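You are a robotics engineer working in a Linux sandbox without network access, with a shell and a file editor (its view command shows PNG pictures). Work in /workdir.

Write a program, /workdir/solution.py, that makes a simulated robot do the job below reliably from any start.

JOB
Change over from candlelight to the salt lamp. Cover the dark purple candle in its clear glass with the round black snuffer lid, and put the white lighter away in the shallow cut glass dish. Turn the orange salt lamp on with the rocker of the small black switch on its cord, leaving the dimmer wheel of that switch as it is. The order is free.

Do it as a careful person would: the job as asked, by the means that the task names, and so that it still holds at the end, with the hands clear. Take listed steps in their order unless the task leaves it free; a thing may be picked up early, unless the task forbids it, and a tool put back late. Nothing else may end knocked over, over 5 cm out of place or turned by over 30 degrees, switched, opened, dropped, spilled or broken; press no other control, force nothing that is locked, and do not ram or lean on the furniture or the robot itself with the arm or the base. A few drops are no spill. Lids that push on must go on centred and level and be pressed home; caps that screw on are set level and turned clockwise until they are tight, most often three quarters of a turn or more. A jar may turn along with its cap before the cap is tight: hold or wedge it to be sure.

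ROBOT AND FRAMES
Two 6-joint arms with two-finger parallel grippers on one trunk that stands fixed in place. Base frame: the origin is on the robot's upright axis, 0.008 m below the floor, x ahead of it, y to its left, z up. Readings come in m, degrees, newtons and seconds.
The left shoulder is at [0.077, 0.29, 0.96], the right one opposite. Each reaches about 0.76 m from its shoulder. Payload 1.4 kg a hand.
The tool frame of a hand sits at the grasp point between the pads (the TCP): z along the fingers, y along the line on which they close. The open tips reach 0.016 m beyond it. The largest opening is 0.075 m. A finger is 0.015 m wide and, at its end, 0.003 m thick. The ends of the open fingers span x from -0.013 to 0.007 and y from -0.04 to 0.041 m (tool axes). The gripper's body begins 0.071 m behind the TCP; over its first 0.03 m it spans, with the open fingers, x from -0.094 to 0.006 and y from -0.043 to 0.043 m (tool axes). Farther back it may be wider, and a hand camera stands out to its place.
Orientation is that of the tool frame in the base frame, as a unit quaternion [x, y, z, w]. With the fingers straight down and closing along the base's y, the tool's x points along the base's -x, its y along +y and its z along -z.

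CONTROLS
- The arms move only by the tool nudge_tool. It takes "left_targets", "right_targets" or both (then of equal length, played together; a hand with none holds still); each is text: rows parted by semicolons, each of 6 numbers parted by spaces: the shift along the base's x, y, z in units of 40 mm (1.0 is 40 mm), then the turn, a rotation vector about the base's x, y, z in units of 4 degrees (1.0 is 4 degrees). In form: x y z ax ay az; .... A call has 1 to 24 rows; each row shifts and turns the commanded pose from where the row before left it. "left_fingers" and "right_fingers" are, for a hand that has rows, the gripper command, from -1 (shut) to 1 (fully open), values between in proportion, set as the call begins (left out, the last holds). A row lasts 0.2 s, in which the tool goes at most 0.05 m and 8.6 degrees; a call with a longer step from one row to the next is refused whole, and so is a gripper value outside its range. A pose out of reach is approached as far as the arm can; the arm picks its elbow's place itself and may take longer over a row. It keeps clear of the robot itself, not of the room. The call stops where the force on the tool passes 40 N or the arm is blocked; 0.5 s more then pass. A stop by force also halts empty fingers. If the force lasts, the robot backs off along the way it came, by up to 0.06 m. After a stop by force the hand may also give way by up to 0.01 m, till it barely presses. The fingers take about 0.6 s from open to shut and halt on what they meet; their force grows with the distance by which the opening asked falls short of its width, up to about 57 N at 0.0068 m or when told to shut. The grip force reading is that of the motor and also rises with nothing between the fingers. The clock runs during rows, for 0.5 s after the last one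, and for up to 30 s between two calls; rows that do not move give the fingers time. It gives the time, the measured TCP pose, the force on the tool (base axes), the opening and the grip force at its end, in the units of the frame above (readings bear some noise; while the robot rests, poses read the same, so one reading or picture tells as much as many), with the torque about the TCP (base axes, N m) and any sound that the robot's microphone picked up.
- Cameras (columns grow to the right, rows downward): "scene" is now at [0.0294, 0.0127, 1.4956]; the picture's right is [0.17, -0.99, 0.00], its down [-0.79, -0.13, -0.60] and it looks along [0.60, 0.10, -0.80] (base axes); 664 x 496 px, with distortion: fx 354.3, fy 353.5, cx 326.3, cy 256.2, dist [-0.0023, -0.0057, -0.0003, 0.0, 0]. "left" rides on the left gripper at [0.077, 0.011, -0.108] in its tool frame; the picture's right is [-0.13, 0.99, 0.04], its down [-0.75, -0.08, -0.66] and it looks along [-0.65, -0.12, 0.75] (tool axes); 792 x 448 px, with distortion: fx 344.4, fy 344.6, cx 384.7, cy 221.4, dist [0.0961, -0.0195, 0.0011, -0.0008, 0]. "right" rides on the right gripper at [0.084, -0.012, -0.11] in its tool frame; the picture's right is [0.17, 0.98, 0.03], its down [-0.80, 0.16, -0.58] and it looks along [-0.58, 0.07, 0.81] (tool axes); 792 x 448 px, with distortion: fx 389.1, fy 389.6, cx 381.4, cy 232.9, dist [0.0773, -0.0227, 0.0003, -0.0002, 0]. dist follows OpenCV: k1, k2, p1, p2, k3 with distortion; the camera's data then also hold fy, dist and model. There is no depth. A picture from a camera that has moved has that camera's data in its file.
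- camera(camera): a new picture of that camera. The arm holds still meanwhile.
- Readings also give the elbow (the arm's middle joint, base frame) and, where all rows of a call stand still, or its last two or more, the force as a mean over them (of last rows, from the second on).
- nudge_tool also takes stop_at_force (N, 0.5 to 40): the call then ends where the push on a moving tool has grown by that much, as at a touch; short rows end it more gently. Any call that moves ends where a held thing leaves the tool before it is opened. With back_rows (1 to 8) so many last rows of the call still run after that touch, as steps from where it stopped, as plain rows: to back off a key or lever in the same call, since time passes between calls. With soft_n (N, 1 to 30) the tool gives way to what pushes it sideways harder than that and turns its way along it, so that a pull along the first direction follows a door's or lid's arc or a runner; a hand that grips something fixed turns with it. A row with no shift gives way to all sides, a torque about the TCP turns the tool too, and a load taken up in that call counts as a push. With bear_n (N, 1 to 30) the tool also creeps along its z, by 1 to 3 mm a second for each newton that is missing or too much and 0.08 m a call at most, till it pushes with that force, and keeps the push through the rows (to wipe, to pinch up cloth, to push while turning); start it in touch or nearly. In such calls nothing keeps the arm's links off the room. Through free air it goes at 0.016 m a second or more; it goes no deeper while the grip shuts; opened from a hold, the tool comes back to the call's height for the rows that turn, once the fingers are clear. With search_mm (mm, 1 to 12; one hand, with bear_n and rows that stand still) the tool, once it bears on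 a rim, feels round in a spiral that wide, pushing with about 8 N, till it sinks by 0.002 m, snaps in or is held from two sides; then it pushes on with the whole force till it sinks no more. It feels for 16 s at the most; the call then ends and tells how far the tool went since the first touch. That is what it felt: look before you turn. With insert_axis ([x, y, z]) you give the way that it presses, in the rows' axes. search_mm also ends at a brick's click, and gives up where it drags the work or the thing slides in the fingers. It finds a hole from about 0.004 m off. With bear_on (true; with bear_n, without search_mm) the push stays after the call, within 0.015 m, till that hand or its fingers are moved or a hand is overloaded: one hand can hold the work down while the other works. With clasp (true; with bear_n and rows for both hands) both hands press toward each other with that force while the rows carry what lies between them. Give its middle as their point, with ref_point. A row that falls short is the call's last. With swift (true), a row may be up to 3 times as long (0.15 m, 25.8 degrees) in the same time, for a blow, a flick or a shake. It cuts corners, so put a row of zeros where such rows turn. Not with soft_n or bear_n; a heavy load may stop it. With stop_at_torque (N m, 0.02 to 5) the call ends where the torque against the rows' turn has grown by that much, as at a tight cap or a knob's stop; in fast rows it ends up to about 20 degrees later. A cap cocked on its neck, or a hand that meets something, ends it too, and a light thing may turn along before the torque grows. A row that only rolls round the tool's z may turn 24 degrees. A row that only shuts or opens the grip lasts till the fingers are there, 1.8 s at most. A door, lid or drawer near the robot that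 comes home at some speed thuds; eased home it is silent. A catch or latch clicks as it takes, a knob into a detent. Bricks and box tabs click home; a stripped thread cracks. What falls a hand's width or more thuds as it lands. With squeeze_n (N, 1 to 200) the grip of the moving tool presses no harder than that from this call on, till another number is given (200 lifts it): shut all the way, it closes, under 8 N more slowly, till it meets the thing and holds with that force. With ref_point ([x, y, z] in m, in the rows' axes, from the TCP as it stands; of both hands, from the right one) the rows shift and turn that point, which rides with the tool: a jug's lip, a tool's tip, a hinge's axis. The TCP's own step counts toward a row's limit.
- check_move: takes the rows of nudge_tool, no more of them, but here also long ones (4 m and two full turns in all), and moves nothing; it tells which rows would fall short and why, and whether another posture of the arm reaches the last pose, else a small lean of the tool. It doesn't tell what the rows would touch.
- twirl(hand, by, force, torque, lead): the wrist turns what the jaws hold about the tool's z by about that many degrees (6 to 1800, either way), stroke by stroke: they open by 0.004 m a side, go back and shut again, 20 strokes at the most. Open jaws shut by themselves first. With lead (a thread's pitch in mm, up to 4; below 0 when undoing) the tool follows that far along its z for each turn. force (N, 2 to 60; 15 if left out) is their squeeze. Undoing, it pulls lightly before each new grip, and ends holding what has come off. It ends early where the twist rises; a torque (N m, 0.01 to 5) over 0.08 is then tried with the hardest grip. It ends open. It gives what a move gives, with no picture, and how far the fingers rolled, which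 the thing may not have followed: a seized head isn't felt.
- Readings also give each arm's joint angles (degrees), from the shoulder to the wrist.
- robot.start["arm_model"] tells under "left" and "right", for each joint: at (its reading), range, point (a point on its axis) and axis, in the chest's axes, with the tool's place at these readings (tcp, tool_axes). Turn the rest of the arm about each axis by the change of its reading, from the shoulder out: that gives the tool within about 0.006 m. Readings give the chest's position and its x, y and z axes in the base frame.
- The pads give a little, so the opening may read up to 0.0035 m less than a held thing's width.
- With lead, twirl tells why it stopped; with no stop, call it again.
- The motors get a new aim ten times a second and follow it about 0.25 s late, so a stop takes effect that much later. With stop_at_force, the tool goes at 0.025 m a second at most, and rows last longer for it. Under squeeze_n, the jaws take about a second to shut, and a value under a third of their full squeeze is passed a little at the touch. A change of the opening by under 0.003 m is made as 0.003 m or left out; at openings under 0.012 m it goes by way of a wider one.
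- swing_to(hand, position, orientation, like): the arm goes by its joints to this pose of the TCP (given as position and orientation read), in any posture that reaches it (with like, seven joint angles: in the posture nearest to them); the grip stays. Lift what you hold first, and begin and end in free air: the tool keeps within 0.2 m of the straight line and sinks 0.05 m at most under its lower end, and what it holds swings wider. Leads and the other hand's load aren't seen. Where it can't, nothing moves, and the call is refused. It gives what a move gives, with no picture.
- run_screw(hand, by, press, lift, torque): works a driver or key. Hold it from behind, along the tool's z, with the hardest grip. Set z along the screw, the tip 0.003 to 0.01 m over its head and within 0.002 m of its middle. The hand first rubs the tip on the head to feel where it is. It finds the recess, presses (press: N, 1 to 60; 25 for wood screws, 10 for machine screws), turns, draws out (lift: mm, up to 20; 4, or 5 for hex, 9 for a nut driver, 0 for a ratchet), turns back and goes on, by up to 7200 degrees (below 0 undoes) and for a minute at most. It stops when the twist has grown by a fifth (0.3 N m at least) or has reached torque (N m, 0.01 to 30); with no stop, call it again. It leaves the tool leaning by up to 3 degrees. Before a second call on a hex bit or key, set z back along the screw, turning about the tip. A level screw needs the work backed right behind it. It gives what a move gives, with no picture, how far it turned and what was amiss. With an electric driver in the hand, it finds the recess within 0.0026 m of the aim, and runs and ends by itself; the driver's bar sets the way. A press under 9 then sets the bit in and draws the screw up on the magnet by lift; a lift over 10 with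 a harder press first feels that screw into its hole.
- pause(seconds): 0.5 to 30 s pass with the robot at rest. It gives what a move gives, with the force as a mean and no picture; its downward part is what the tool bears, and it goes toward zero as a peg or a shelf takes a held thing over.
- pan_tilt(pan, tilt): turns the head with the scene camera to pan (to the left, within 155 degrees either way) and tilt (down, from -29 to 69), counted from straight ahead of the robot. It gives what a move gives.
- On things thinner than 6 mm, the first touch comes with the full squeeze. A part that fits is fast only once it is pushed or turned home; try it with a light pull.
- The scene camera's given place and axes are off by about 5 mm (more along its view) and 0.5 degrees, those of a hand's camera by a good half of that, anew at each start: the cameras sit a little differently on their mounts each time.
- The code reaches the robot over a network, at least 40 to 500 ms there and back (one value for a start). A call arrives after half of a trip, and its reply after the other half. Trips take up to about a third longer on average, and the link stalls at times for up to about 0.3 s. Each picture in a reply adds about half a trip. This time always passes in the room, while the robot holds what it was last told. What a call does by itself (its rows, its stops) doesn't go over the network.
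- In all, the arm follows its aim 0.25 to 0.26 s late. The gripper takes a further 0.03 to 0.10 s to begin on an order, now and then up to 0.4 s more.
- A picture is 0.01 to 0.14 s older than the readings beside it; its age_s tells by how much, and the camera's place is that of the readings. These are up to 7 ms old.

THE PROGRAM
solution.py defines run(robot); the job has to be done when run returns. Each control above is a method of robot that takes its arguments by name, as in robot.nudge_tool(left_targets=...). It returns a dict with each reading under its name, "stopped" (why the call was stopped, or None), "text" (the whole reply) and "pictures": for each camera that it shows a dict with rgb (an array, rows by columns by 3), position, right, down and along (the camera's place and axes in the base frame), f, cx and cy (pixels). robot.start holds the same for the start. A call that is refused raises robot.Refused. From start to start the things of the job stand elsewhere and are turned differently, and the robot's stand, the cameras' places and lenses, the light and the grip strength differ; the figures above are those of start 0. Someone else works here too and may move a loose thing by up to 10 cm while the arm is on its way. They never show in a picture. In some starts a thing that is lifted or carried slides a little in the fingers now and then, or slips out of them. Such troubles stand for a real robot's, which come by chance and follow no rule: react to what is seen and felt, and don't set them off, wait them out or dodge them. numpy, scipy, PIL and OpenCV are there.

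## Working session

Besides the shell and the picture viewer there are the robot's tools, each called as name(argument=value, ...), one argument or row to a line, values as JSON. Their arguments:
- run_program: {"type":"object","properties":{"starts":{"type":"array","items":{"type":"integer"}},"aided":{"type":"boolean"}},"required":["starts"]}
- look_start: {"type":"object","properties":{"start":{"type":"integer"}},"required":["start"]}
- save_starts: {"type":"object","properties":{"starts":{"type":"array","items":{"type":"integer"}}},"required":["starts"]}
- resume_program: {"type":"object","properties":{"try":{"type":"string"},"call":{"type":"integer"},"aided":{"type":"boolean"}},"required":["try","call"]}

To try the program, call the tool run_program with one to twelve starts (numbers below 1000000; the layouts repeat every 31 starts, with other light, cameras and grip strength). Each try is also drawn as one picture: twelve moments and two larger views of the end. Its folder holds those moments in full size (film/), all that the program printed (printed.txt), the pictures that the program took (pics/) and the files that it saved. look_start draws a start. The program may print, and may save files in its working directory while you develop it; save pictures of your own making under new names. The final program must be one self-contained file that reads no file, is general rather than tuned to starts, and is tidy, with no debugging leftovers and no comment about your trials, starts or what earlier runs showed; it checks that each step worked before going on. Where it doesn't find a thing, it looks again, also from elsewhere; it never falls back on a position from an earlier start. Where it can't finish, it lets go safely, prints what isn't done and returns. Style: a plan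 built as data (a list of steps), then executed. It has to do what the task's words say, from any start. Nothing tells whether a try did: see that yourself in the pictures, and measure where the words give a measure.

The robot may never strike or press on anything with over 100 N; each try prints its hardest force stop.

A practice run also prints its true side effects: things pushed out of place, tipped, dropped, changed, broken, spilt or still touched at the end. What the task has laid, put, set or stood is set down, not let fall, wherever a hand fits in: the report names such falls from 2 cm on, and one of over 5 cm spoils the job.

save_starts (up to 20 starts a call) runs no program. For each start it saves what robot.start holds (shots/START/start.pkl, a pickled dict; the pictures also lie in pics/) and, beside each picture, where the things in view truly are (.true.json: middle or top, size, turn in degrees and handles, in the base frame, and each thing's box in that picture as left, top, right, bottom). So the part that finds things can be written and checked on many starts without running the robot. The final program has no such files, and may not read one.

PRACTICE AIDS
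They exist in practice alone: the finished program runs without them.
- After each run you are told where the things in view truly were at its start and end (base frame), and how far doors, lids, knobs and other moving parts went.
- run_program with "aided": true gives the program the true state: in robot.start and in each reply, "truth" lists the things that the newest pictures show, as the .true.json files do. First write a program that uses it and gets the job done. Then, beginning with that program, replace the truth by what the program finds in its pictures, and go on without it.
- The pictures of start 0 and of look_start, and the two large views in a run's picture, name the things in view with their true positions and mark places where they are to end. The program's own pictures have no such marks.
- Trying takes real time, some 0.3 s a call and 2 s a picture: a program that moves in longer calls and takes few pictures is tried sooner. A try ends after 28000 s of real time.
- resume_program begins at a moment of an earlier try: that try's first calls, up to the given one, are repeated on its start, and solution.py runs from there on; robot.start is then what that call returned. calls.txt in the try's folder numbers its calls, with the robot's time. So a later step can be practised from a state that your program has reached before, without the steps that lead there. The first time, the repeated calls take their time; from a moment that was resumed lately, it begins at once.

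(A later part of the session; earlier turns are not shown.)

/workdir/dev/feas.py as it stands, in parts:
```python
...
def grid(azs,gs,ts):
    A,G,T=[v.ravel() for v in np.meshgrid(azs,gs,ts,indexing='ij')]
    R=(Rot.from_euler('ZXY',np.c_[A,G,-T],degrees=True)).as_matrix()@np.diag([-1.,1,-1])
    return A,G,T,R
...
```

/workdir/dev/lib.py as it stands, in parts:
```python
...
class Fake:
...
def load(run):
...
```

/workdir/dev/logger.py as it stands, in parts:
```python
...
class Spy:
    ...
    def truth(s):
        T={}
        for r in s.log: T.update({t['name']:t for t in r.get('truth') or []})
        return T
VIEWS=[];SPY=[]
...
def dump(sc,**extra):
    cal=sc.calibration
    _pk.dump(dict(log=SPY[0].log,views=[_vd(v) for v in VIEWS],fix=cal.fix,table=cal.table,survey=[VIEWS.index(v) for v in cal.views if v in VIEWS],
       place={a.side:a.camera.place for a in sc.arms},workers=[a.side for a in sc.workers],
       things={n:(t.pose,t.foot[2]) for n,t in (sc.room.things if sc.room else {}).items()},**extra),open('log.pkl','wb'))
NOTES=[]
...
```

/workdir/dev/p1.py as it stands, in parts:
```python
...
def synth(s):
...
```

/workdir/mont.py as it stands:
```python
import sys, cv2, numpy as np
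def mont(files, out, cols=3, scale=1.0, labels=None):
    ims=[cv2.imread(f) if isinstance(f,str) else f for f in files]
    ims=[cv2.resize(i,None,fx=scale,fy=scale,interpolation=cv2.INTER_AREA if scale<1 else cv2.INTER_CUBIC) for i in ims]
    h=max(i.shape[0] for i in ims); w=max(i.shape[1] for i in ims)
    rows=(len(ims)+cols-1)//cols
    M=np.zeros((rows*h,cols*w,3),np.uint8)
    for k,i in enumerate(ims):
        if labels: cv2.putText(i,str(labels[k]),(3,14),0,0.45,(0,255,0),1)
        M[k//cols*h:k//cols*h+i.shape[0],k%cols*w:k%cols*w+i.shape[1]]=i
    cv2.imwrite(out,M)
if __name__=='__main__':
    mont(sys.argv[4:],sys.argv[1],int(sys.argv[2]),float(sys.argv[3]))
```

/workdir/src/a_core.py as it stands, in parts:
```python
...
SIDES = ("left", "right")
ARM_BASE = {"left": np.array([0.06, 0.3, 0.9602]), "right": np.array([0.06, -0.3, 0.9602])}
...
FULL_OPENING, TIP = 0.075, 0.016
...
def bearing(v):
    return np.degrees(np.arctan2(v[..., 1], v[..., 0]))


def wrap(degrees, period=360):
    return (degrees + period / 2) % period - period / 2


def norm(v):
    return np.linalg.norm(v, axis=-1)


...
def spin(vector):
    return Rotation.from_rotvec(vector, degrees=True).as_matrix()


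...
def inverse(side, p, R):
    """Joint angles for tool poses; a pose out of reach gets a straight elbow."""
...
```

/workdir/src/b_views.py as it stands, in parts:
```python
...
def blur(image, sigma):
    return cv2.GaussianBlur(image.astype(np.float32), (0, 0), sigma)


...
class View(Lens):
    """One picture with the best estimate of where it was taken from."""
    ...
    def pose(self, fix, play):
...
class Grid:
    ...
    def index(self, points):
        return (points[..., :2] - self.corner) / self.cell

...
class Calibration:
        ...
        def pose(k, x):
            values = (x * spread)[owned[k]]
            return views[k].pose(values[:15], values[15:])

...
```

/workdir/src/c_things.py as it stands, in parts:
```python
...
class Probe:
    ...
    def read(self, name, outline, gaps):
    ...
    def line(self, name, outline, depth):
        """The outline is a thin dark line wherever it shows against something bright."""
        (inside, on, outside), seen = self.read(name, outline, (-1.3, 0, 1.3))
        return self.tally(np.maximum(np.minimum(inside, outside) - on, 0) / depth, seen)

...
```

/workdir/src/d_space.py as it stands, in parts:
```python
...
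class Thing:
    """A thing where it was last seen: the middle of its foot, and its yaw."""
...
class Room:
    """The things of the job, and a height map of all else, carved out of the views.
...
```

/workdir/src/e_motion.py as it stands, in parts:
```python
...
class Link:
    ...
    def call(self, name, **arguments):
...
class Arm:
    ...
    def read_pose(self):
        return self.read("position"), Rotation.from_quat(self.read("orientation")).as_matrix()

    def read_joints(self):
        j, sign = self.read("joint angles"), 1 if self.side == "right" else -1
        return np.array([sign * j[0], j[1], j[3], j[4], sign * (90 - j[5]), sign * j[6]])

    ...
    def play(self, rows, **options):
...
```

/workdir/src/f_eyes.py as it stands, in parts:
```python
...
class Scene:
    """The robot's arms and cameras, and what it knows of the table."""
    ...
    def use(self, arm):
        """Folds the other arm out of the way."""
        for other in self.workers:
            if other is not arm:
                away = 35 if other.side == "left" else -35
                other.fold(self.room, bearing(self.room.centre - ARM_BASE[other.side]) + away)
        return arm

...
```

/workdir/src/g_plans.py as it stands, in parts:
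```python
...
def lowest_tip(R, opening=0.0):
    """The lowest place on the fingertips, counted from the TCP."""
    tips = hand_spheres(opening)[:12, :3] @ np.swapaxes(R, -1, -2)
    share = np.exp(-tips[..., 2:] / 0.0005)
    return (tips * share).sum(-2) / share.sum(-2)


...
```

```bash
cd /workdir && cat dev/lib.py dev/story.py dev/calls.py dev/p1.py build.sh; ls runs; ls runs/010_start9; cat shots/9/pics/*scene.true.json | head -80
```

```text
import glob,pickle,sys,time,os,warnings
sys.path.insert(0,'/workdir')
from mont import mont
for f in sorted(glob.glob('/workdir/src/*.py')): exec(compile(open(f).read(),f,'exec'))
np.set_printoptions(precision=4,suppress=True,linewidth=170)
NAMES=dict(lamp='salt lamp',candle='glass candle',lid='candle snuffer lid',dish='cut glass dish',lighter='lighter',switch='cord switch')
def truepose(T,n):
    if n in('switch','lamp'):
        if 'salt lamp switch' not in T: return None
        t=T['salt lamp switch']; a=np.array(t['axis'][:2]); u=np.array([-a[1],a[0]]); o=np.array(t['pivot'][:2])
        return np.r_[o+.016*u,bearing(u)] if n=='switch' else np.r_[o+.103*a+.02*u,0]
    t=T[NAMES[n]]; return np.r_[t['centre'][:2],t['yaw']]
class Fake:
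    Refused=RuntimeError
    def __init__(s,start): s.start=start
def truth_at(log,n):
    T={}
    for r in log[:n+1]: T.update({t['name']:t for t in r.get('truth') or []})
    return T
def load(run):
    d=pickle.load(open(run+'/log.pkl','rb')); V=[]
    for e in d['views']:
        v=View.__new__(View); v.__dict__.update(e); v.rgb=cv2.imdecode(v.rgb,1)
        v.free=np.unpackbits(v.free)[:v.shape[0]*v.shape[1]].reshape(v.shape).astype(np.float32)
        v.light=blur(v.rgb@np.float32([0.4,0.45,0.15]),0.6); V.append(v)
    sc=Scene(Fake(d['log'][0])); sc.calibration.fix=d['fix']; sc.calibration.table=d['table']
    for a in sc.arms: a.camera.place=d['place'][a.side]
    sc.workers=[a for a in sc.arms if a.side in d['workers']]
    sc.calibration.views=[V[i] for i in d['survey']]; sc.V=V; sc.d=d; sc.log=d['log']
    n=sc.calibration.views[-1].ncall if d['survey'] else 0
    for r in sc.log[1:n+1]: sc.link.state.update({k:x for k,x in r.items() if k!='pictures'})
    sc.T=truth_at(sc.log,n)
    return sc
def ortho(v,g,z):
    at=v.project(g.at(z)); return sample(v.rgb,at)[...,::-1].astype(np.float32),sample(v.free,at)>.99
def median_ortho(V,g,z):
    tot=0;n=1e-6
    for v in V:
        o,m=ortho(v,g,z); tot=tot+o*m[...,None]; n=n+m[...,None]
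    return (tot/n).astype(np.uint8)
def show_room(room,V,half=.4):
    g=Grid(room.centre,half,.005/4); im=median_ortho(V,g,room.table)
    H=sample(room.heights.astype(np.float32),np.round(room.grid.index(g.xy)))
    col=cv2.applyColorMap((np.minimum(H,.22)/.22*255).astype(np.uint8),cv2.COLORMAP_JET); m=(H>0)&(H<.5); im[m]=col[m]; im[H>.5]//=2
    top=(sample(room.inland,room.grid.index(g.xy))>.001).astype(np.uint8)
    cv2.drawContours(im,cv2.findContours(top,0,1)[0],-1,(255,255,255))
    for t in room.things.values(): cv2.polylines(im,[cv2.convexHull(g.index(t.corners()).astype(np.int32))],True,(0,255,0))
    return im,g
def crop(v,p,half=.06,size=160):
    at=v.project(np.asarray(p,float)); r=half*v.focal[0]/norm(p-v.position); s=size/2/r
    return cv2.warpAffine(v.rgb[...,::-1].copy(),np.array([[s,0,size/2-s*at[0]],[0,s,size/2-s*at[1]]]),(size,size),flags=cv2.INTER_CUBIC)
import pickle,sys,numpy as np
np.set_printoptions(precision=4,suppress=True,linewidth=200)
d=pickle.load(open(sys.argv[1]+'/log.pkl','rb')); L=d['log']; a=int(sys.argv[2]) if len(sys.argv)>2 else 0; b=int(sys.argv[3]) if len(sys.argv)>3 else 9999
full=len(sys.argv)>2
T={};P={}
def f(x):
    if isinstance(x,np.ndarray): return '['+' '.join('%g'%v for v in x)+']'
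    if isinstance(x,(tuple,list)): return ' '.join(f(y) for y in x)
    if isinstance(x,dict): return ' '.join(k[0]+'='+f(v) for k,v in x.items() if v is not None)
    return str(x)
for i,r in enumerate(L):
    ch=''
    for t in r.get('truth') or []:
        if t['name'] in('candle snuffer lid','glass candle','lighter','cut glass dish','salt lamp switch','dimmer dial'):
            s=str(t['now']) if 'now' in t else '%s y%.0f t%.0f'%(f(np.array(t['centre'])),t['yaw'],t['tilt'])
            if T.get(t['name'])!=s: ch+=' *%s %s'%(t['name'].split()[-1],s); T[t['name']]=s
    if not a<=i<b: continue
    extra=[(k,r[k]) for k in r if 'sound' in k or 'heard' in k]
    for n in d['notes']:
        if n[0]==i:
            if n[2]=='follow':
                if full: s=n[3][0]; print(i,s[0],f(n[3][1:]),'F',f(np.array(r[s+'_force'])),r[s+'_opening'],ch,extra or '',r['stopped'] or ''); ch=''; extra=0
            else: print(i,'v%d'%n[1],n[2],f(n[3:]))
    if ch or extra or r.get('stopped'): print(i,ch,extra or '',r.get('stopped') or '')
import pickle,sys,numpy as np
d=pickle.load(open(sys.argv[1]+'/log.pkl','rb')); L=d['log']; a=int(sys.argv[2]); b=int(sys.argv[3]) if len(sys.argv)>3 else None
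for i,r in list(enumerate(L))[a:b]:
    if r['call']=='nudge_tool':
        s='left' if 'left_targets' in r['args'] else 'right'; rows=np.array([[float(x) for x in w.split()] for w in r['args'][s+'_targets'].split(';')])
        print(i,r['t'],s[0],len(rows),(rows.sum(0)[:3]*40).round(1),r[s+'_position'],[x for k,x in enumerate(r[s+'_joint angles']) if k!=2],r[s+'_force'],r[s+'_opening'],r['stopped'] or '',[ (k,r[k]) for k in r if 'sound' in k or 'heard' in k] or '')
    else: print(i,r['call'],r['args'])
exec(open('dev/lib.py').read())
sys.path.insert(0,'dev'); import feas
def synth(s):
    d,obs,tz=feas.layout(s)
    for r in glob.glob('runs/0*_start*/log.pkl'):
        if 'salt lamp switch' not in d and int(r.split('start')[1].split('/')[0])%31==s and int(r[5:8])>=8:
            d['salt lamp switch']=truth_at(pickle.load(open(r,'rb'))['log'],40)['salt lamp switch']
    if 'salt lamp switch' not in d:
        c=np.array(d['cut glass dish']['centre']); u=heading(135); a=heading(45); o=c-.31*u-(.02 if s==16 else .12)*a
        d['salt lamp switch']=dict(pivot=o,axis=a)
    things={n:Thing(n,truepose(d,n),tz) for n in KINDS}
    t=d['salt lamp switch']; a=np.array(t['axis'][:2]); o=np.array(t['pivot'][:2]); u=np.array([-a[1],a[0]])
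    cyl=[(*v[:2],.015,.08) for k,v in obs.items() if 'lip' in k]+[(*(o+.218*a+.14*u),.05,.12),(*(o+.28*a+.12*u),.05,.2)]
    for n,r,h in(('makeup sponge',.025,.045),('eyeshadow pot',.025,.04),('eyeshadow palette',.05,.03),('nail polish cap',.015,.055)):
        if n in d: cyl.append((*d[n]['centre'][:2],r,h))
    def chart(self,views):
        self.inland[:]=(self.grid.xy-o)@a+.055
        for x,y,r,h in cyl: self.heights[norm(self.grid.xy-[x,y])<r]=h
    Room.chart=chart; room=Room(things,tz,[1])
    sc=Scene(Fake(pickle.load(open(f'shots/{s}/start.pkl','rb')))); sc.room=room; sc.workers=[a for a in sc.arms if norm((room.centre-ARM_BASE[a.side])[:2])<.75]
    return sc
def desc(m): 
    q=m.arm.solve(m.position,m.axes); return '%s c%.1f t%.0f r%.0f'%(m.arm.side[0],m.cost,np.degrees(np.arccos(-m.axes[2,2])),q[5]) if m.cost<NEVER else 'NONE'
def story(sc,n):
    out=n+': '
    for k in range(4):
        th=sc.room.things[n]; m=plan_taking(sc.workers,sc.room,th)
        if m.cost>7:
            sl=plan_slide(sc.workers,sc.room,th)
            if sl.cost<min(m.cost,NEVER):
                dd=sl.to-sl.position; out+='slide(%s %s) '%(desc(sl),(dd[:2]*100).round().astype(int)); sc.room.things[n]=Thing(n,th.pose+dd*[1,1,0],th.foot[2]); continue
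        break
    return out+desc(m)
if __name__=='__main__':
  for s in (map(int,sys.argv[1:]) if sys.argv[1:] else range(31)):
    sc=synth(s); t=time.time(); a=story(sc,'lid'); c=sc.room.things['candle']
    sc.room.things['lid']=Thing('lid',c.pose,c.foot[2]+GLASS_HEIGHT)
    print(s,a,'|',story(sc,'lighter'),'%.0fs'%(time.time()-t),flush=True)
#!/bin/bash
# usage: build.sh [dev files...]
cd /workdir; cat src/*.py "$@" > solution.py; python3 -m py_compile solution.py && wc -l solution.py
003_start0
004_start93
004_start94
005_start10
005_start7
006_start10
006_start7
007_start0
007_start1
007_start5
007_start7
008_start27
008_start9
009_start20
009_start24
009_start30
009_start46
009_start50
009_start60
009_start79
010_start9
x009_start42
calls.txt
film
film.png
log.pkl
pics
printed.txt
solution.py
{"time_s": 0.0, "things": [{"name": "candle snuffer lid", "centre": [0.508, 0.026, 0.768], "size": [0.064, 0.064, 0.026], "yaw": -89.0, "tilt": 0, "foot_top_z": [0.755, 0.781], "box": [349, 244, 370, 262]}, {"name": "glass candle", "centre": [0.633, -0.107, 0.793], "size": [0.058, 0.058, 0.076], "yaw": -11.0, "tilt": 0, "foot_top_z": [0.755, 0.831], "box": [397, 207, 421, 235]}, {"name": "lighter", "centre": [0.708, -0.031, 0.761], "size": [0.08, 0.022, 0.012], "yaw": 152.0, "tilt": 0, "foot_top_z": [0.755, 0.767], "box": [378, 199, 394, 217]}, {"name": "cut glass dish", "centre": [0.612, 0.099, 0.766], "size": [0.082, 0.082, 0.022], "yaw": -149.0, "tilt": 0, "foot_top_z": [0.755, 0.777], "box": [338, 208, 359, 233]}, {"name": "salt lamp switch", "centre": [0.738, -0.208, 0.77], "moves": "turns", "axis": [0.72, 0.69, 0.0], "pivot": [0.738, -0.208, 0.769], "now": -12.0, "shut_open": [-12.0, 12.0]}, {"name": "lipstick cap", "centre": [0.424, 0.12, 0.805], "size": [0.022, 0.022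, 0.046], "yaw": -169.0, "tilt": 0, "foot_top_z": [0.782, 0.828], "box": [320, 255, 328, 270]}, {"name": "lipstick cap", "centre": [0.46, 0.09, 0.805], "size": [0.022, 0.022, 0.046], "yaw": -149.0, "tilt": 0, "foot_top_z": [0.782, 0.828], "box": [333, 247, 339, 261]}, {"name": "lipstick", "centre": [0.424, 0.12, 0.788], "size": [0.02, 0.02, 0.066], "yaw": -169.0, "tilt": 0, "foot_top_z": [0.755, 0.821], "box": [321, 268, 328, 274]}, {"name": "lipstick", "centre": [0.46, 0.09, 0.788], "size": [0.02, 0.02, 0.066], "yaw": -149.0, "tilt": 0, "foot_top_z": [0.755, 0.821]}, {"name": "lipstick cap", "centre": [0.518, 0.192, 0.805], "size": [0.022, 0.022, 0.046], "yaw": 180.0, "tilt": 0, "foot_top_z": [0.782, 0.828]}, {"name": "lipstick", "centre": [0.518, 0.192, 0.788], "size": [0.02, 0.02, 0.066], "yaw": 180.0, "tilt": 0, "foot_top_z": [0.755, 0.821]}, {"name": "palette lid", "centre": [0.598, 0.238, 0.766], "handles": [[0.565, 0.234, 0.766]], "moves": "turns", "axis": [-0.15, 0.99, 0.0], "pivot": [0.628, 0.243, 0.764], "now": -0.0, "shut_open": [0.0, 135.0], "box": [284, 209, 296, 225]}, {"name": "eyeshadow palette", "centre": [0.598, 0.238, 0.759], "size": [0.105, 0.062, 0.008], "yaw": -82.0, "tilt": 0, "foot_top_z": [0.755, 0.763], "box": [285, 211, 295, 226]}, {"name": "eyeshadow pot lid", "centre": [0.661, 0.187, 0.775], "size": [0.045, 0.045, 0.011], "yaw": -137.0, "tilt": 0, "foot_top_z": [0.77, 0.781]}, {"name": "eyeshadow pot", "centre": [0.661, 0.187, 0.766], "size": [0.044, 0.043, 0.021], "yaw": -137.0, "tilt": 0, "foot_top_z": [0.755, 0.776]}, {"name": "lighter button", "centre": [0.678, -0.008, 0.761], "moves": "slides", "axis": [0.88, -0.47, 0.0], "now": -0.0, "shut_open": [0.0, 0.004]}]}
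```

View /workdir/start0/pics/000_scene.png

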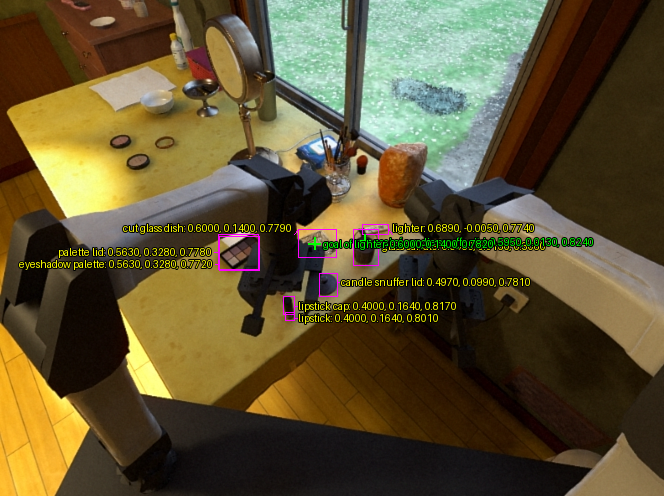

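```bash
cd /workdir && python3 dev/story.py runs/010_start9 | head -40; python3 - <<'E'
import json,glob
for s in (0,31,62,7,38,10,41,1,32):
    T={}
    for f in glob.glob(f'shots/{s}/pics/*.true.json'):
        T.update({t['name']:t for t in json.load(open(f))['things']})
    print(s,[(T[n]['centre'],T[n]['yaw']) for n in ('lighter','candle snuffer lid','cut glass dish') if n in T])
E
```

```text
0  *lid [0.508 0.026 0.768] y-89 t0 *candle [0.633 -0.107 0.793] y-11 t0 *lighter [0.708 -0.031 0.761] y152 t0 *dish [0.612 0.099 0.766] y-149 t0 *switch -12.0  
26  *dial 120.0  
37 v15 find lamp [0.7893 -0.1258 0.7558 0] 15 0.4
37 v15 find candle [0.6243 -0.106 0.7558 0] 15 0.3
37 v15 find lid [0.4998 0.027 0.7558 0] 15 0.3
37 v15 find dish [0.6038 0.1014 0.7558 31.5] 15 0.8
37 v15 find lighter [0.6978 -0.0293 0.7558 153.4] 15 0.7
37 v15 find switch [0.7167 -0.1945 0.7558 130.9] 15 0.4
37 v15 plan_taking s=right c=3.0 t=34 q=[37 50 83 12 2 -3] 0.0
39 v16 sight_offset lid [-1.8 0.8 -0.8] [0.4998 0.027 0.7558 0] 0.0
49 v16 cheapest s=right c=2.5 t=34 q=[19 56 55 35 -1 1] 0.0
49  *lid [0.501 0.021 0.803] y-89 t2  
50  *lid [0.633 -0.108 0.89] y-110 t1  
51 v17 sight_offset candle None [0.6243 -0.106 0.7558 0] 0.0
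51  *lid [0.632 -0.108 0.89] y-110 t1  
52  *lid [0.673 -0.04 0.964] y-14 t65  
54  *lid [0.54 -0.166 0.829] y-125 t25  
55  *lid [0.521 -0.18 0.803] y-173 t47  
56 v19 find candle [0.6256 -0.105 0.7558 0] 2 0.0
57  *lid [0.631 -0.112 0.888] y-111 t8  
58  *lid [0.634 -0.109 0.863] y-111 t8  
59  *lid [0.634 -0.107 0.854] y-110 t8  
60  *lid [0.634 -0.107 0.853] y-110 t8  
61  *lid [0.635 -0.106 0.857] y-110 t8  
62  *lid [0.634 -0.107 0.855] y-110 t7  
63  *lid [0.634 -0.107 0.852] y-110 t7  
64  *lid [0.635 -0.107 0.848] y-110 t8  
65  *lid [0.637 -0.106 0.844] y-110 t0  
70 v21 find lid [0.6281 -0.1032 0.8318 0] 2 0.0
70 v21 plan_taking s=left c=10002.0 t=25 q=[-27 87 14 105 -0 179] 0.1
70 v21 plan_slide s=left c=5.7 t=54 q=[-28 78 43 7 17 -68] t=[-140 -0] 2.0
73 v22 sight_offset lighter [-1.2 -1.4 -2] [0.6978 -0.0293 0.7558 153.4] 0.0
81  *lighter [0.7 -0.03 0.761] y150 t0  
87 v24 find lighter [0.6905 -0.0243 0.7558 149.4] 2 0.1
87 v24 plan_taking s=left c=10002.0 t=25 q=[-27 87 14 105 1 -177] 0.1
87 v24 plan_slide s=left c=5.5 t=54 q=[-28 82 35 11 17 -68] t=[-154 -0] 2.0
90 v25 sight_offset lighter [-0.8 -5.8 -3] [0.6905 -0.0243 0.7558 149.4] 0.0
93  *lighter [0.701 -0.03 0.761] y150 t0  
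94  *lighter [0.693 -0.03 0.761] y150 t0  
100 v27 find lighter [0.408 -0.0432 0.7558 85.4] 2 0.1
0 [([0.689, -0.005, 0.774], 113.0), ([0.497, 0.099, 0.781], -46.0), ([0.6, 0.14, 0.779], -143.0)]
31 [([0.689, -0.005, 0.774], 113.0), ([0.497, 0.099, 0.781], -46.0), ([0.6, 0.14, 0.779], -143.0)]
62 [([0.689, -0.005, 0.774], 113.0), ([0.497, 0.099, 0.781], -46.0), ([0.6, 0.14, 0.779], -143.0)]
7 [([0.411, 0.491, 0.775], -110.0), ([0.322, 0.439, 0.783], -173.0), ([0.314, 0.531, 0.781], -98.0)]
38 [([0.411, 0.491, 0.775], -110.0), ([0.322, 0.439, 0.783], -173.0), ([0.314, 0.531, 0.781], -98.0)]
10 [([0.351, -0.51, 0.769], 172.0), ([0.463, -0.343, 0.777], -54.0), ([0.337, -0.338, 0.775], 162.0)]
41 [([0.351, -0.51, 0.769], 172.0), ([0.463, -0.343, 0.777], -54.0), ([0.337, -0.338, 0.775], 162.0)]
1 [([0.539, -0.498, 0.76], -68.0), ([0.426, -0.307, 0.767], 67.0), ([0.554, -0.343, 0.765], 34.0)]
32 [([0.539, -0.497, 0.76], -68.0), ([0.427, -0.307, 0.767], 67.0), ([0.554, -0.343, 0.765], 34.0)]
```

```bash
cd /workdir && python3 dev/story.py runs/010_start9 71 83; sed -n 72,82p runs/010_start9/calls.txt | cut -c1-150
cat > dev/resume.py <<'E'
def restore(robot,run,n):
    """Scene as it stood after call n of an earlier try."""
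    d=_pk.load(open('/workdir/runs/'+run+'/log.pkl','rb')); L=d['log'][:n+1]
    spy=Spy(robot); SPY.append(spy); now=spy.log[0]; spy.log=list(L); spy.start=L[0]
    sc=Scene(spy); sc.calibration.fix=d['fix']; sc.calibration.table=d['table']
    for e in d['views']:
        if e['ncall']>n: break
        v=View.__new__(View); v.__dict__.update(e); v.rgb=cv2.imdecode(v.rgb,1)
        v.free=np.unpackbits(v.free)[:v.shape[0]*v.shape[1]].reshape(v.shape).astype(np.float32)
        v.light=blur(v.rgb@np.float32([0.4,0.45,0.15]),0.6); VIEWS.append(v)
    sc.calibration.views=[VIEWS[i] for i in d['survey']]
    sc.workers=[a for a in sc.arms if a.side in d['workers']]
    for r in L[1:]:
        sc.link.state.update({k:x for k,x in r.items() if k!='pictures'})
        for a in sc.arms:
            t=r['args'].get(a.side+'_targets')
            if t:
                for w in t.split(';'):
                    row=np.array(w.split(),float); a.aim=(a.aim[0]+row[:3]*.04,spin(row[3:]*4)@a.aim[1])
                a.grip=(r['args'][a.side+'_fingers']+1)/2*FULL_OPENING
                if r['stopped']: a.aim=a.read_pose()
    for a in sc.arms: a.camera.place=d['place'][a.side]; a.goal=a.pose()
    for x in d['notes']:
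        if x[0]<=n:
            NOTES.append(x)
            if x[2]=='find' and x[3][1] is not None: sc.things[x[3][0]]=Thing(x[3][0],x[3][1][[0,1,3]],x[3][1][2])
    sc.room=Room(sc.things,sc.table,sc.calibration.views)
    return sc
E
```

```text
71 r [0.2678 -0.3446 1.0262] [1.3 -0.5 1.9] [0.2 -0.3 -0] [0 0 0] F [0 1.6 -0.2] 0.0275   
72 l [0.6763 -0.0187 0.8365] [1.7 4.2 2.6] [0.1 -0.1 0] [0 0 0] F [-5.3 2.8 1.3] 0.0   
73 v22 sight_offset lighter [-1.2 -1.4 -2] [0.6978 -0.0293 0.7558 153.4] 0.0
74 l [0.6751 -0.0201 0.7875] [2.8 1.2 7.8] [-0 -0.3 -0.1] [0 0 0] F [-2 2.7 1.4] 0.0   
75 l [0.6751 -0.0201 0.7875] [1.4 -0.6 2.8] [-0.2 -0.3 -0.2] [-2.8 -1.2 -7.8] F [2.1 -0.7 2.1] 0.0   
76 l [0.6751 -0.0201 0.7875] [-0.6 0.2 -3.7] [0.2 0.1 0.2] [-4.2 -0.6 -10.6] F [-6.4 3.8 2.1] 0.0   
77 l [0.6751 -0.0201 0.7875] [-0.8 0.6 -4] [0.2 0.2 0.1] [-3.6 -0.7 -6.9] F [0.9 -0.3 -0.3] 0.0   
78 l [0.6751 -0.0201 0.7875] [-0.9 0.6 -5.7] [0.1 0.1 0.3] [-2.8 -1.4 -3] F [0.8 0.3 -0.5] 0.0   
79 l [0.6751 -0.0201 0.7875] [-2.7 -0.8 -6] [-0.1 0.5 -0.2] [-1.9 -2 2.8] F [0.2 -0.4 -1.2] 0.0   
80 l [0.6751 -0.0201 0.7735] [0.9 -2.7 11] [-0.6 -0.3 -0.2] [-1.9 -2 2.8] F [3.5 -2.2 -0.4] 0.0   
81 l [0.5351 -0.0201 0.7735] [0.7 1.4 -3.8] [0.2 0.6 0.1] [-1.9 -2 2.8] F [6.4 -4.9 -4.4] 0.0  *lighter [0.7 -0.03 0.761] y150 t0  
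82 l [0.5351 -0.0201 0.8285] [-2.7 0.2 -10.3] [0.5 1.1 -0.2] [-1.9 -2 2.8] F [1.1 0.4 -3.4] 0.0   
72 161.3 s nudge_tool
73 161.7 s camera
74 163.7 s nudge_tool
75 164.8 s nudge_tool
76 165.8 s nudge_tool
77 166.9 s nudge_tool
78 167.9 s nudge_tool
79 168.9 s nudge_tool
80 170.5 s nudge_tool
81 175.0 s nudge_tool
82 176.8 s nudge_tool
```

```bash
cd /workdir && cat > dev/fric.py <<'E'
exec(open('dev/lib.py').read())
import matplotlib; matplotlib.use('Agg'); import matplotlib.pyplot as plt
def data(run):
    L=pickle.load(open(run+'/log.pkl','rb'))['log']; sc=Scene(Fake(L[0])); out=[]
    for i,r in enumerate(L[1:],1):
        before=[a.read_joints() for a in sc.arms]
        sc.link.state.update({k:x for k,x in r.items() if k!='pictures'})
        for a,b in zip(sc.arms,before):
            t=r['args'].get(a.side+'_targets')
            if t:
                for w in t.split(';'):
                    row=np.array(w.split(),float); a.aim=(a.aim[0]+row[:3]*.04,spin(row[3:]*4)@a.aim[1])
                if r['stopped']: a.aim=a.read_pose(); continue
                qa=inverse(a.side,*a.aim); qm=inverse(a.side,*a.read_pose())
                out.append((i,a.side=='left',qa-qm,a.read_joints()-b,qm))
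    return out
if __name__=='__main__':
  fig,ax=plt.subplots(2,3,figsize=(15,8))
  for run in sys.argv[1:]:
    D=data(run)
    for j in range(6):
        x=np.array([d[3][j] for d in D]); ax.flat[j].plot(np.arcsinh(x/.2),[d[2][j] for d in D],'.',label=run[5:]); ax.flat[j].set_ylim(-2.5,2.5); ax.flat[j].grid(True)
  ax.flat[0].legend(); plt.tight_layout(); plt.savefig('tmp.png',dpi=70)
E
python3 dev/fric.py runs/010_start9 runs/009_start20 runs/009_start24 runs/009_start50 runs/009_start79 runs/008_start27
```

```text
Traceback (most recent call last):
  File "/workdir/dev/fric.py", line 2, in <module>
    import matplotlib; matplotlib.use('Agg'); import matplotlib.pyplot as plt
    ^^^^^^^^^^^^^^^^^
ModuleNotFoundError: No module named 'matplotlib'
```

View /workdir/tmp.png

```text
The path /workdir/tmp.png does not exist. Please provide a valid path.
```

```bash
cd /workdir && cat > dev/plot.py <<'E'
COL=[(200,0,0),(0,140,0),(0,0,220),(0,160,200),(180,0,180),(160,160,0),(0,0,0),(120,120,120)]
def scatter(series,xl,yl,size=(400,260),lines=False,title=''):
    im=np.full((size[1],size[0],3),255,np.uint8); P=lambda x,y:(int((x-xl[0])/(xl[1]-xl[0])*size[0]),int((yl[1]-y)/(yl[1]-yl[0])*size[1]))
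    for y in np.arange(np.ceil(yl[0]/yl[2])*yl[2],yl[1],yl[2]): cv2.line(im,P(xl[0],y),P(xl[1],y),(215,)*3); cv2.putText(im,'%g'%round(y,4),P(xl[0],y),0,.33,(0,0,0))
    for x in np.arange(np.ceil(xl[0]/xl[2])*xl[2],xl[1],xl[2]): cv2.line(im,P(x,yl[0]),P(x,yl[1]),(215,)*3); cv2.putText(im,'%g'%round(x,4),(P(x,0)[0],size[1]-3),0,.33,(0,0,0))
    for k,(x,y) in enumerate(series):
        pts=[P(a,b) for a,b in zip(x,y)]
        for p in pts: cv2.circle(im,p,2,COL[k%8],-1)
        if lines and pts: cv2.polylines(im,[np.array(pts)],False,COL[k%8])
    cv2.putText(im,title,(40,12),0,.4,(0,0,0)); cv2.rectangle(im,(0,0),(size[0]-1,size[1]-1),(0,0,0)); return im
E
python3 - <<'E'
s=open('dev/fric.py').read()
s=s.replace("import matplotlib; matplotlib.use('Agg'); import matplotlib.pyplot as plt","exec(open('dev/plot.py').read())")
s=s[:s.index("  fig,ax")]+'''  DD=[data(r) for r in sys.argv[1:]]
  ims=[scatter([([np.arcsinh(d[3][j]/.2) for d in D],[d[2][j] for d in D]) for D in DD],(-8,8,2),(-2,2,.5),title='j%d'%j) for j in range(6)]
  cv2.imwrite('tmp.png',np.vstack([np.hstack(ims[:3]),np.hstack(ims[3:])]))
'''
open('dev/fric.py','w').write(s)
E
python3 dev/fric.py runs/010_start9 runs/009_start20 runs/009_start24 runs/009_start50 runs/009_start79 runs/008_start27
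```

```text
(no output)
```

View /workdir/tmp.png

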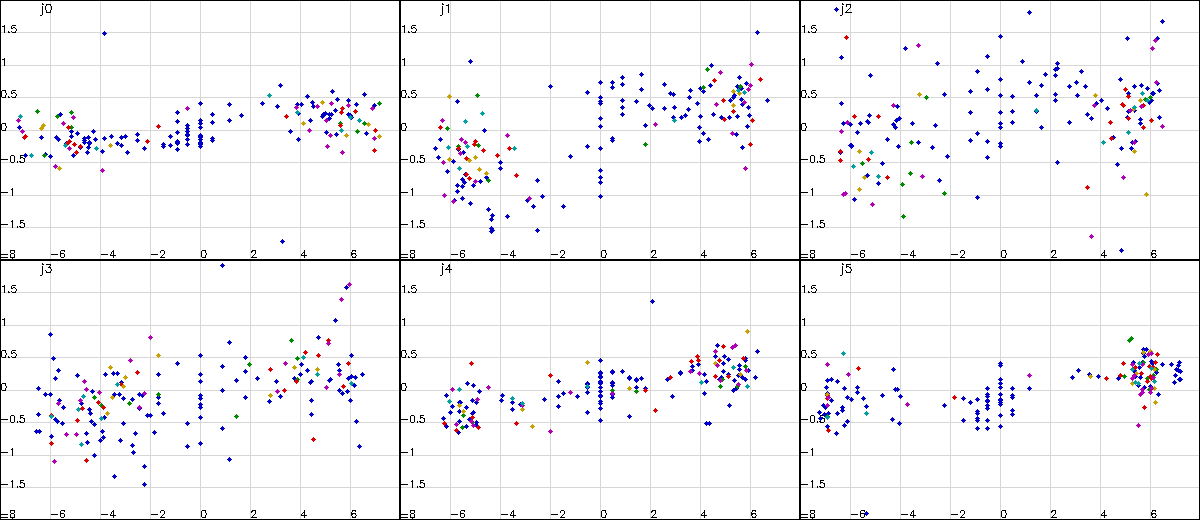

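```bash
cd /workdir && cat > dev/x3.py <<'E'
def run(robot):
    import traceback
    sc=restore(robot,'010_start9',73); arm=sc.arms[0]
    np.set_printoptions(precision=1,suppress=True,linewidth=200)
    def rep(tag):
        p,R=arm.pose(); qa=inverse(arm.side,*arm.aim); qm=inverse(arm.side,*arm.read_pose()); t=SPY[0].truth()['lighter']
        print(tag,'%.1f'%sc.link.state['t'],'tip %.1f'%((p+lowest_tip(R))[2]*1000-sc.table*1000),(arm.aim[0]-arm.read_pose()[0])*1000,((qa-qm)*10).round().astype(int)[:4],arm.read('force'),t['centre'][:2],t['yaw'])
    def go(d,n=1,rest=0):
        arm.aim=(arm.aim[0]+np.array(d)*.001,arm.aim[1]); arm.play(np.r_[np.tile(np.r_[np.array(d)/40/n,0,0,0],(n,1)),np.zeros((rest,6))])
    try:
        rep('0'); go([-3,-4,-25],3); rep('d')
        for k in range(3): go([0,0,0],5); rep('w')
        sc.link.call('pause',seconds=5); rep('p')
        for k in range(3): go([0,0,-3]); rep('d')
        for k in range(6): go([0,0,3]); rep('u')
        for k in range(12): go([0,0,-4.5]); rep('d')
        for k in range(6): go([-15,0,0],3); rep('x')
    except Exception: traceback.print_exc()
    finally: dump(sc,notes=NOTES)
E
./build.sh dev/logger.py dev/resume.py dev/x3.py
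```

```text
1537 solution.py
```

resume_program(
  try="010_start9",
  call=73,
  aided=true,
)

```text
start 9: the program ran to its end; ended at 207 s after 32 calls; force stops 0; side effects: none; picture: runs/011_start9/film.png
truly, at the start (base frame, m): candle snuffer lid middle [0.508, 0.026, 0.768], turned -89.0 degrees; glass candle middle [0.633, -0.107, 0.793], turned -11.0 degrees; lighter middle [0.708, -0.031, 0.761], turned 152.0 degrees; cut glass dish middle [0.612, 0.099, 0.766], turned -149.0 degrees; salt lamp switch middle [0.738, -0.208, 0.77], turned to -12.0 degrees (shut -12.0, open 12.0); lipstick cap middle [0.424, 0.12, 0.805], turned -169.0 degrees; lipstick cap middle [0.46, 0.09, 0.805], turned -149.0 degrees; lipstick middle [0.424, 0.12, 0.788], turned -169.0 degrees; lipstick middle [0.46, 0.09, 0.788], turned -149.0 degrees; lipstick cap middle [0.518, 0.192, 0.805], turned 180.0 degrees; lipstick middle [0.518, 0.192, 0.788], turned 180.0 degrees; palette lid middle [0.598, 0.238, 0.766], turned to -0.0 degrees (shut 0.0, open 135.0); eyeshadow palette middle [0.598, 0.238, 0.759], turned -82.0 degrees; eyeshadow pot lid middle [0.661, 0.187, 0.775], turned -137.0 degrees; eyeshadow pot middle [0.661, 0.187, 0.766], turned -137.0 degrees; lighter button middle [0.678, -0.008, 0.761], slid to -0.0 (shut 0.0, open 0.004)
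truly, at the end (base frame, m): candle snuffer lid middle [0.637, -0.106, 0.844], turned -110.0 degrees; glass candle middle [0.633, -0.107, 0.793], turned -11.0 degrees; lighter middle [0.703, -0.031, 0.761], turned 148.0 degrees; cut glass dish middle [0.612, 0.099, 0.766], turned -149.0 degrees; lighter button middle [0.674, -0.006, 0.761], slid to -0.0 (shut 0.0, open 0.004); lipstick middle [0.46, 0.09, 0.788], turned -149.0 degrees; lipstick cap middle [0.46, 0.09, 0.805], turned -149.0 degrees; glass swab bowl middle [0.779, 0.026, 0.781], turned -141.0 degrees; makeup sponge middle [0.723, 0.123, 0.774]; cotton swab middle [0.781, 0.032, 0.79], turned 158.0 degrees; glass lid middle [0.779, 0.026, 0.826], turned -141.0 degrees; cotton swab middle [0.783, 0.036, 0.79], turned 158.0 degrees; cotton swab middle [0.786, 0.04, 0.789], turned 158.0 degrees; dimmer dial middle [0.717, -0.186, 0.774], turned to 120.0 degrees (shut -120.0, open 120.0); eyeshadow pot middle [0.661, 0.187, 0.766], turned -137.0 degrees; eyeshadow pot lid middle [0.661, 0.187, 0.775], turned -137.0 degrees
truly, parts that move: salt lamp switch turns from -12 (shut) to 12 (open) degrees: -12 at the start, -12 to -12 on the way, -12 at the end; palette lid turns from 0 (shut) to 135 (open) degrees: -0 at the start, -0 to -0 on the way, -0 at the end; lighter button slides from 0 (shut) to 4 (open) mm: -0 at the start, -0 to -0 on the way, -0 at the end; dimmer dial turns from -120 (shut) to 120 (open) degrees: 120 at the start, 120 to 120 on the way, 120 at the end
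] [0.708, -0.031] 152.0
p 175.4 tip 51.4 [-3.9 -1.5 -9.9] [-4  4 10 -7] [ 0.1 -0.1  1.1] [0.708, -0.031] 152.0
d 176.4 tip 48.5 [-3.7 -1.7 -9.9] [-4  5  8 -6] [0.7 0.1 1.8] [0.708, -0.031] 152.0
d 177.5 tip 40.3 [-1.9 -2.  -4.8] [ -3   1   9 -11] [-4.5  2.6  0.8] [0.708, -0.031] 152.0
d 178.7 tip 39.6 [-2.9 -1.6 -7.1] [ -3   2  12 -11] [ 3.8 -2.3  0. ] [0.708, -0.031] 152.0
u 179.7 tip 39.4 [-2.8 -1.4 -3.9] [-3 -1  8 -3] [ 3.8 -0.6  0. ] [0.708, -0.031] 152.0
u 180.8 tip 39.5 [-2.8 -1.4 -1. ] [-3 -4  7  0] [1.9 0.3 0.8] [0.708, -0.031] 152.0
u 181.9 tip 39.5 [-2.6 -1.6  2. ] [-3 -7  8  1] [ 1.7 -0.7 -0.8] [0.708, -0.031] 152.0
u 182.9 tip 39.7 [-2.5 -1.7  4.8] [ -3 -10   8   4] [ 7.9 -3.4 -3.1] [0.708, -0.031] 152.0
u 184.1 tip 37.0 [-0.9 -2.7 10.4] [ -3 -14  10  -2] [ 0.1  0.9 -1.9] [0.708, -0.031] 152.0
u 185.2 tip 35.3 [ 0.3 -3.3 15. ] [ -3 -16   6   0] [ 0.9  0.6 -2.2] [0.708, -0.031] 152.0
d 186.2 tip 35.5 [ 0.4 -3.  10.4] [ -3 -12   7  -5] [ 5.6 -2.5 -1.5] [0.708, -0.031] 152.0
d 187.3 tip 36.0 [-0.2 -2.5  5.4] [-3 -8  9 -8] [ 0.8 -0.6  0.9] [0.708, -0.031] 152.0
d 188.3 tip 38.4 [-1.8 -2.2 -1.4] [-3 -2  7 -6] [11.1 -5.5 -0.7] [0.708, -0.031] 152.0
d 189.4 tip 37.4 [-1.7 -1.4 -4.9] [-2  3  5 -6] [ 3.  -1.   0.6] [0.708, -0.031] 152.0
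d 190.5 tip 34.6 [-1.3 -1.9 -6.6] [-2  7  0 -6] [-2.6  2.3  1.3] [0.708, -0.031] 152.0
d 191.5 tip 32.7 [-1.3 -1.4 -9.2] [-2 10  0 -8] [-4.1  2.1  2. ] [0.708, -0.031] 152.0
d 192.5 tip 30.4 [ -2.6  -1.4 -11.3] [-3 11 -2 -3] [ 4.  -1.4  1.9] [0.708, -0.031] 152.0
d 193.6 tip 20.5 [-0.9 -1.8 -6. ] [-2  7  1 -8] [-4.   3.4  1.7] [0.708, -0.031] 152.0
d 194.6 tip 14.0 [-0.3 -2.2 -4. ] [-2  6 -1 -8] [-6.4  4.2  1.9] [0.708, -0.031] 152.0
d 195.7 tip 9.1 [-0.1 -2.  -3.6] [ -2   5   2 -10] [-13.    7.6   4. ] [0.708, -0.031] 152.0
d 196.8 tip 9.1 [-2.  -0.9 -8.1] [-2  7  4 -9] [-4.4  3.1  2.7] [0.708, -0.031] 152.0
d 197.8 tip 7.5 [ -3.1  -0.4 -10.9] [-2  9  3 -5] [-1.8  0.8  2.6] [0.708, -0.032] 152.0
x 199.4 tip 8.1 [-10.8   0.3 -10.9] [-5 -5 15 16] [13.  -5.9 -2.1] [0.707, -0.031] 152.0
x 200.8 tip 7.6 [-10.5   0.9 -10. ] [-4 -4 13 18] [ 7.7 -3.5 -1.5] [0.705, -0.031] 152.0
x 202.3 tip -2.3 [-5.6  0.3  0.1] [ -3 -10  11   8] [ 9.8 -5.1 -3.7] [0.703, -0.031] 148.0
x 203.8 tip -2.2 [-6.6 -2.2  0.4] [-5 -9 10  8] [ 8.  -5.1 -2.8] [0.703, -0.031] 148.0
x 205.2 tip -2.1 [-7.3 -2.3  0.7] [ -5 -10  12   8] [ 6.1 -2.3 -2. ] [0.703, -0.031] 148.0
x 206.6 tip -1.7 [-6.2 -2.   0.6] [-4 -8 10  6] [ 5.3 -2.1 -1.3] [0.703, -0.031] 148.0
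```

```bash
cd /workdir && head -7 runs/011_start9/printed.txt; python3 - <<'E'
import pickle
d=pickle.load(open('runs/011_start9/log.pkl','rb')); print(d['log'][-8]['text'][:900]); print(d['log'][-8].keys())
E
cat > dev/p2.py <<'E'
exec(open('dev/p1.py').read().split("if __name__")[0])
for s in range(31):
    sc=synth(s); T=sc.room.things; o=[]
    for side in SIDES:
        v=(T['lighter'].foot-ARM_BASE[side])[:2]
        o.append('%s r%.3f a%4.0f | dish %.2f cand %.2f lid %.2f sw %.2f'%(side[0],norm(v),wrap(T['lighter'].yaw-bearing(v)),*[norm((T[n].foot-ARM_BASE[side])[:2]) for n in('dish','candle','lid','switch')]))
    print('%2d'%s,'   '.join(o))
E
python3 dev/p2.py
```

```text
0 161.3 tip 69.1 [-0.  -0.9 -2.6] [-1  5 -4  0] [-5.3  2.8  1.3] [0.708, -0.031] 152.0
d 164.1 tip 51.2 [-3.9 -1.5 -9.7] [-4  4 10 -7] [-0.2  1.5  2. ] [0.708, -0.031] 152.0
w 165.9 tip 51.4 [-3.9 -1.5 -9.9] [-4  4 10 -7] [ 0.7 -0.4  2.4] [0.708, -0.031] 152.0
w 167.7 tip 51.4 [-3.9 -1.5 -9.9] [-4  4 10 -7] [-0.1  0.1  2.6] [0.708, -0.031] 152.0
w 169.6 tip 51.4 [-3.9 -1.5 -9.9] [-4  4 10 -7] [-0.1  0.1  1.5] [0.708, -0.031] 152.0
p 175.4 tip 51.4 [-3.9 -1.5 -9.9] [-4  4 10 -7] [ 0.1 -0.1  1.1] [0.708, -0.031] 152.0
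d 176.4 tip 48.5 [-3.7 -1.7 -9.9] [-4  5  8 -6] [0.7 0.1 1.8] [0.708, -0.031] 152.0
t: 196.8
left_position: [0.685, -0.0242, 0.7845]
left_orientation: [-0.347, 0.815, -0.231, 0.403]
left_force: [-4.4, 3.1, 2.7]
left_ft_torque: [0.05, 0.04, -0.07]
left_opening: 0.0
left_gripper_force: 37.8
left_joint angles: [28.4, 77.0, 0.0, 43.9, 5.7, 107.7, 65.6]
left_elbow: [0.3039, 0.1679, 1.019]
right_position: [0.273, -0.3481, 1.0264]
right_orientation: [0.111, 0.99, -0.007, 0.084]
right_force: [2.5, 0.3, 1.2]
right_ft_torque: [0.02, 0.0, 0.01]
right_opening: 0.0275
right_gripper_force: 0.1
right_joint angles: [-13.0, -10.1, 0.0, 102.3, 78.1, 89.6, -0.2]
right_elbow: [0.0341, -0.2939, 1.2199]
left joints allow a turn about the tool's z of: [40.0, -50.0]
chest position: [-0.0001, 0.0002, 0.96]
chest axes: [[1.0, 0.0, 0.0], [0.0, 1.0, 0.0], [0.0, 0.0, 1.0]]
head pan, tilt: [-5.8, 50.0]
dict_keys(['stopped', 'text', 't', 'left_position', 'left_orientation', 'left_force', 'left_ft_torque', 'left_opening', 'left_gripper_force', 'left_joint angles', 'left_elbow', 'right_position', 'right_orientation', 'right_force', 'right_ft_torque', 'right_opening', 'right_gripper_force', 'right_joint angles', 'right_elbow', "left joints allow a turn about the tool's z of", 'chest position', 'chest axes', 'head pan, tilt', 'truth', 'pictures', 'call', 'args'])
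 0 l r0.699 a 139 | dish 0.56 cand 0.61 lid 0.48 sw 0.83   r r0.695 a  88 | dish 0.70 cand 0.62 lid 0.59 sw 0.72
 1 l r0.930 a  -9 | dish 0.81 cand 0.87 lid 0.71 sw 1.02   r r0.518 a -46 | dish 0.50 cand 0.44 lid 0.37 sw 0.52
 2 l r0.653 a -48 | dish 0.56 cand 0.68 lid 0.48 sw 0.82   r r0.721 a-100 | dish 0.67 cand 0.64 lid 0.53 sw 0.69
 3 l r0.699 a -25 | dish 0.60 cand 0.69 lid 0.53 sw 0.86   r r0.659 a -78 | dish 0.64 cand 0.59 lid 0.52 sw 0.66
 4 l r0.736 a -63 | dish 0.59 cand 0.67 lid 0.55 sw 0.85   r r0.680 a-113 | dish 0.64 cand 0.56 lid 0.51 sw 0.66
 5 l r0.718 a -26 | dish 0.50 cand 0.57 lid 0.59 sw 0.78   r r0.791 a -73 | dish 0.67 cand 0.64 lid 0.77 sw 0.71
 6 l r0.713 a  -4 | dish 0.64 cand 0.60 lid 0.52 sw 0.86   r r0.594 a -58 | dish 0.67 cand 0.57 lid 0.55 sw 0.70
 7 l r0.400 a-139 | dish 0.34 cand 0.50 lid 0.30 sw 0.60   r r0.865 a-176 | dish 0.87 cand 0.91 lid 0.78 sw 0.95
 8 l r0.657 a  -9 | dish 0.54 cand 0.68 lid 0.57 sw 0.83   r r0.675 a -62 | dish 0.61 cand 0.63 lid 0.70 sw 0.72
 9 l r0.728 a 179 | dish 0.59 cand 0.70 lid 0.53 sw 0.83   r r0.702 a 129 | dish 0.68 cand 0.60 lid 0.55 sw 0.67
10 l r0.861 a-118 | dish 0.70 cand 0.86 lid 0.76 sw 0.99   r r0.359 a-152 | dish 0.28 cand 0.42 lid 0.41 sw 0.43
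11 l r0.568 a  56 | dish 0.49 cand 0.45 lid 0.36 sw 0.68   r r0.697 a   0 | dish 0.73 cand 0.60 lid 0.62 sw 0.64
12 l r0.699 a  68 | dish 0.54 cand 0.59 lid 0.48 sw 0.82   r r0.688 a  16 | dish 0.64 cand 0.54 lid 0.53 sw 0.67
13 l r0.610 a  79 | dish 0.54 cand 0.70 lid 0.48 sw 0.79   r r0.634 a  21 | dish 0.66 cand 0.67 lid 0.55 sw 0.65
14 l r0.661 a 104 | dish 0.49 cand 0.60 lid 0.54 sw 0.79   r r0.706 a  52 | dish 0.64 cand 0.62 lid 0.73 sw 0.69
15 l r0.706 a -26 | dish 0.56 cand 0.67 lid 0.57 sw 0.81   r r0.617 a -79 | dish 0.60 cand 0.55 lid 0.48 sw 0.59
16 l r0.684 a  93 | dish 0.56 cand 0.70 lid 0.56 sw 0.85   r r0.715 a  42 | dish 0.57 cand 0.61 lid 0.68 sw 0.68
17 l r0.697 a -14 | dish 0.57 cand 0.60 lid 0.50 sw 0.77   r r0.753 a -63 | dish 0.76 cand 0.67 lid 0.63 sw 0.69
18 l r0.783 a  84 | dish 0.62 cand 0.70 lid 0.52 sw 0.88   r r0.699 a  37 | dish 0.62 cand 0.57 lid 0.52 sw 0.67
19 l r0.868 a -92 | dish 0.78 cand 0.82 lid 0.67 sw 0.99   r r0.554 a-136 | dish 0.52 cand 0.41 lid 0.37 sw 0.52
20 l r0.945 a  70 | dish 0.75 cand 0.89 lid 0.80 sw 1.05   r r0.438 a  41 | dish 0.26 cand 0.34 lid 0.37 sw 0.48
21 l r0.699 a 115 | dish 0.60 cand 0.68 lid 0.58 sw 0.86   r r0.624 a  62 | dish 0.65 cand 0.55 lid 0.49 sw 0.65
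22 l r0.694 a -20 | dish 0.57 cand 0.66 lid 0.52 sw 0.82   r r0.719 a -70 | dish 0.68 cand 0.66 lid 0.57 sw 0.68
23 l r0.691 a -63 | dish 0.53 cand 0.60 lid 0.49 sw 0.80   r r0.686 a-114 | dish 0.65 cand 0.58 lid 0.53 sw 0.66
24 l r0.743 a  39 | dish 0.62 cand 0.70 lid 0.54 sw 0.86   r r0.707 a  -9 | dish 0.68 cand 0.62 lid 0.56 sw 0.70
25 l r0.704 a-143 | dish 0.63 cand 0.61 lid 0.50 sw 0.87   r r0.694 a 166 | dish 0.72 cand 0.60 lid 0.57 sw 0.73
26 l r0.754 a -34 | dish 0.62 cand 0.71 lid 0.55 sw 0.87   r r0.721 a -82 | dish 0.67 cand 0.59 lid 0.55 sw 0.68
27 l r0.386 a 113 | dish 0.36 cand 0.46 lid 0.27 sw 0.60   r r0.824 a  71 | dish 0.89 cand 0.87 lid 0.73 sw 0.95
28 l r0.792 a-109 | dish 0.65 cand 0.73 lid 0.56 sw 0.87   r r0.660 a-156 | dish 0.68 cand 0.64 lid 0.53 sw 0.67
29 l r0.410 a-123 | dish 0.33 cand 0.47 lid 0.33 sw 0.60   r r0.850 a-164 | dish 0.85 cand 0.88 lid 0.77 sw 0.95
30 l r0.740 a   1 | dish 0.55 cand 0.63 lid 0.64 sw 0.89   r r0.727 a -47 | dish 0.58 cand 0.59 lid 0.72 sw 0.72
```

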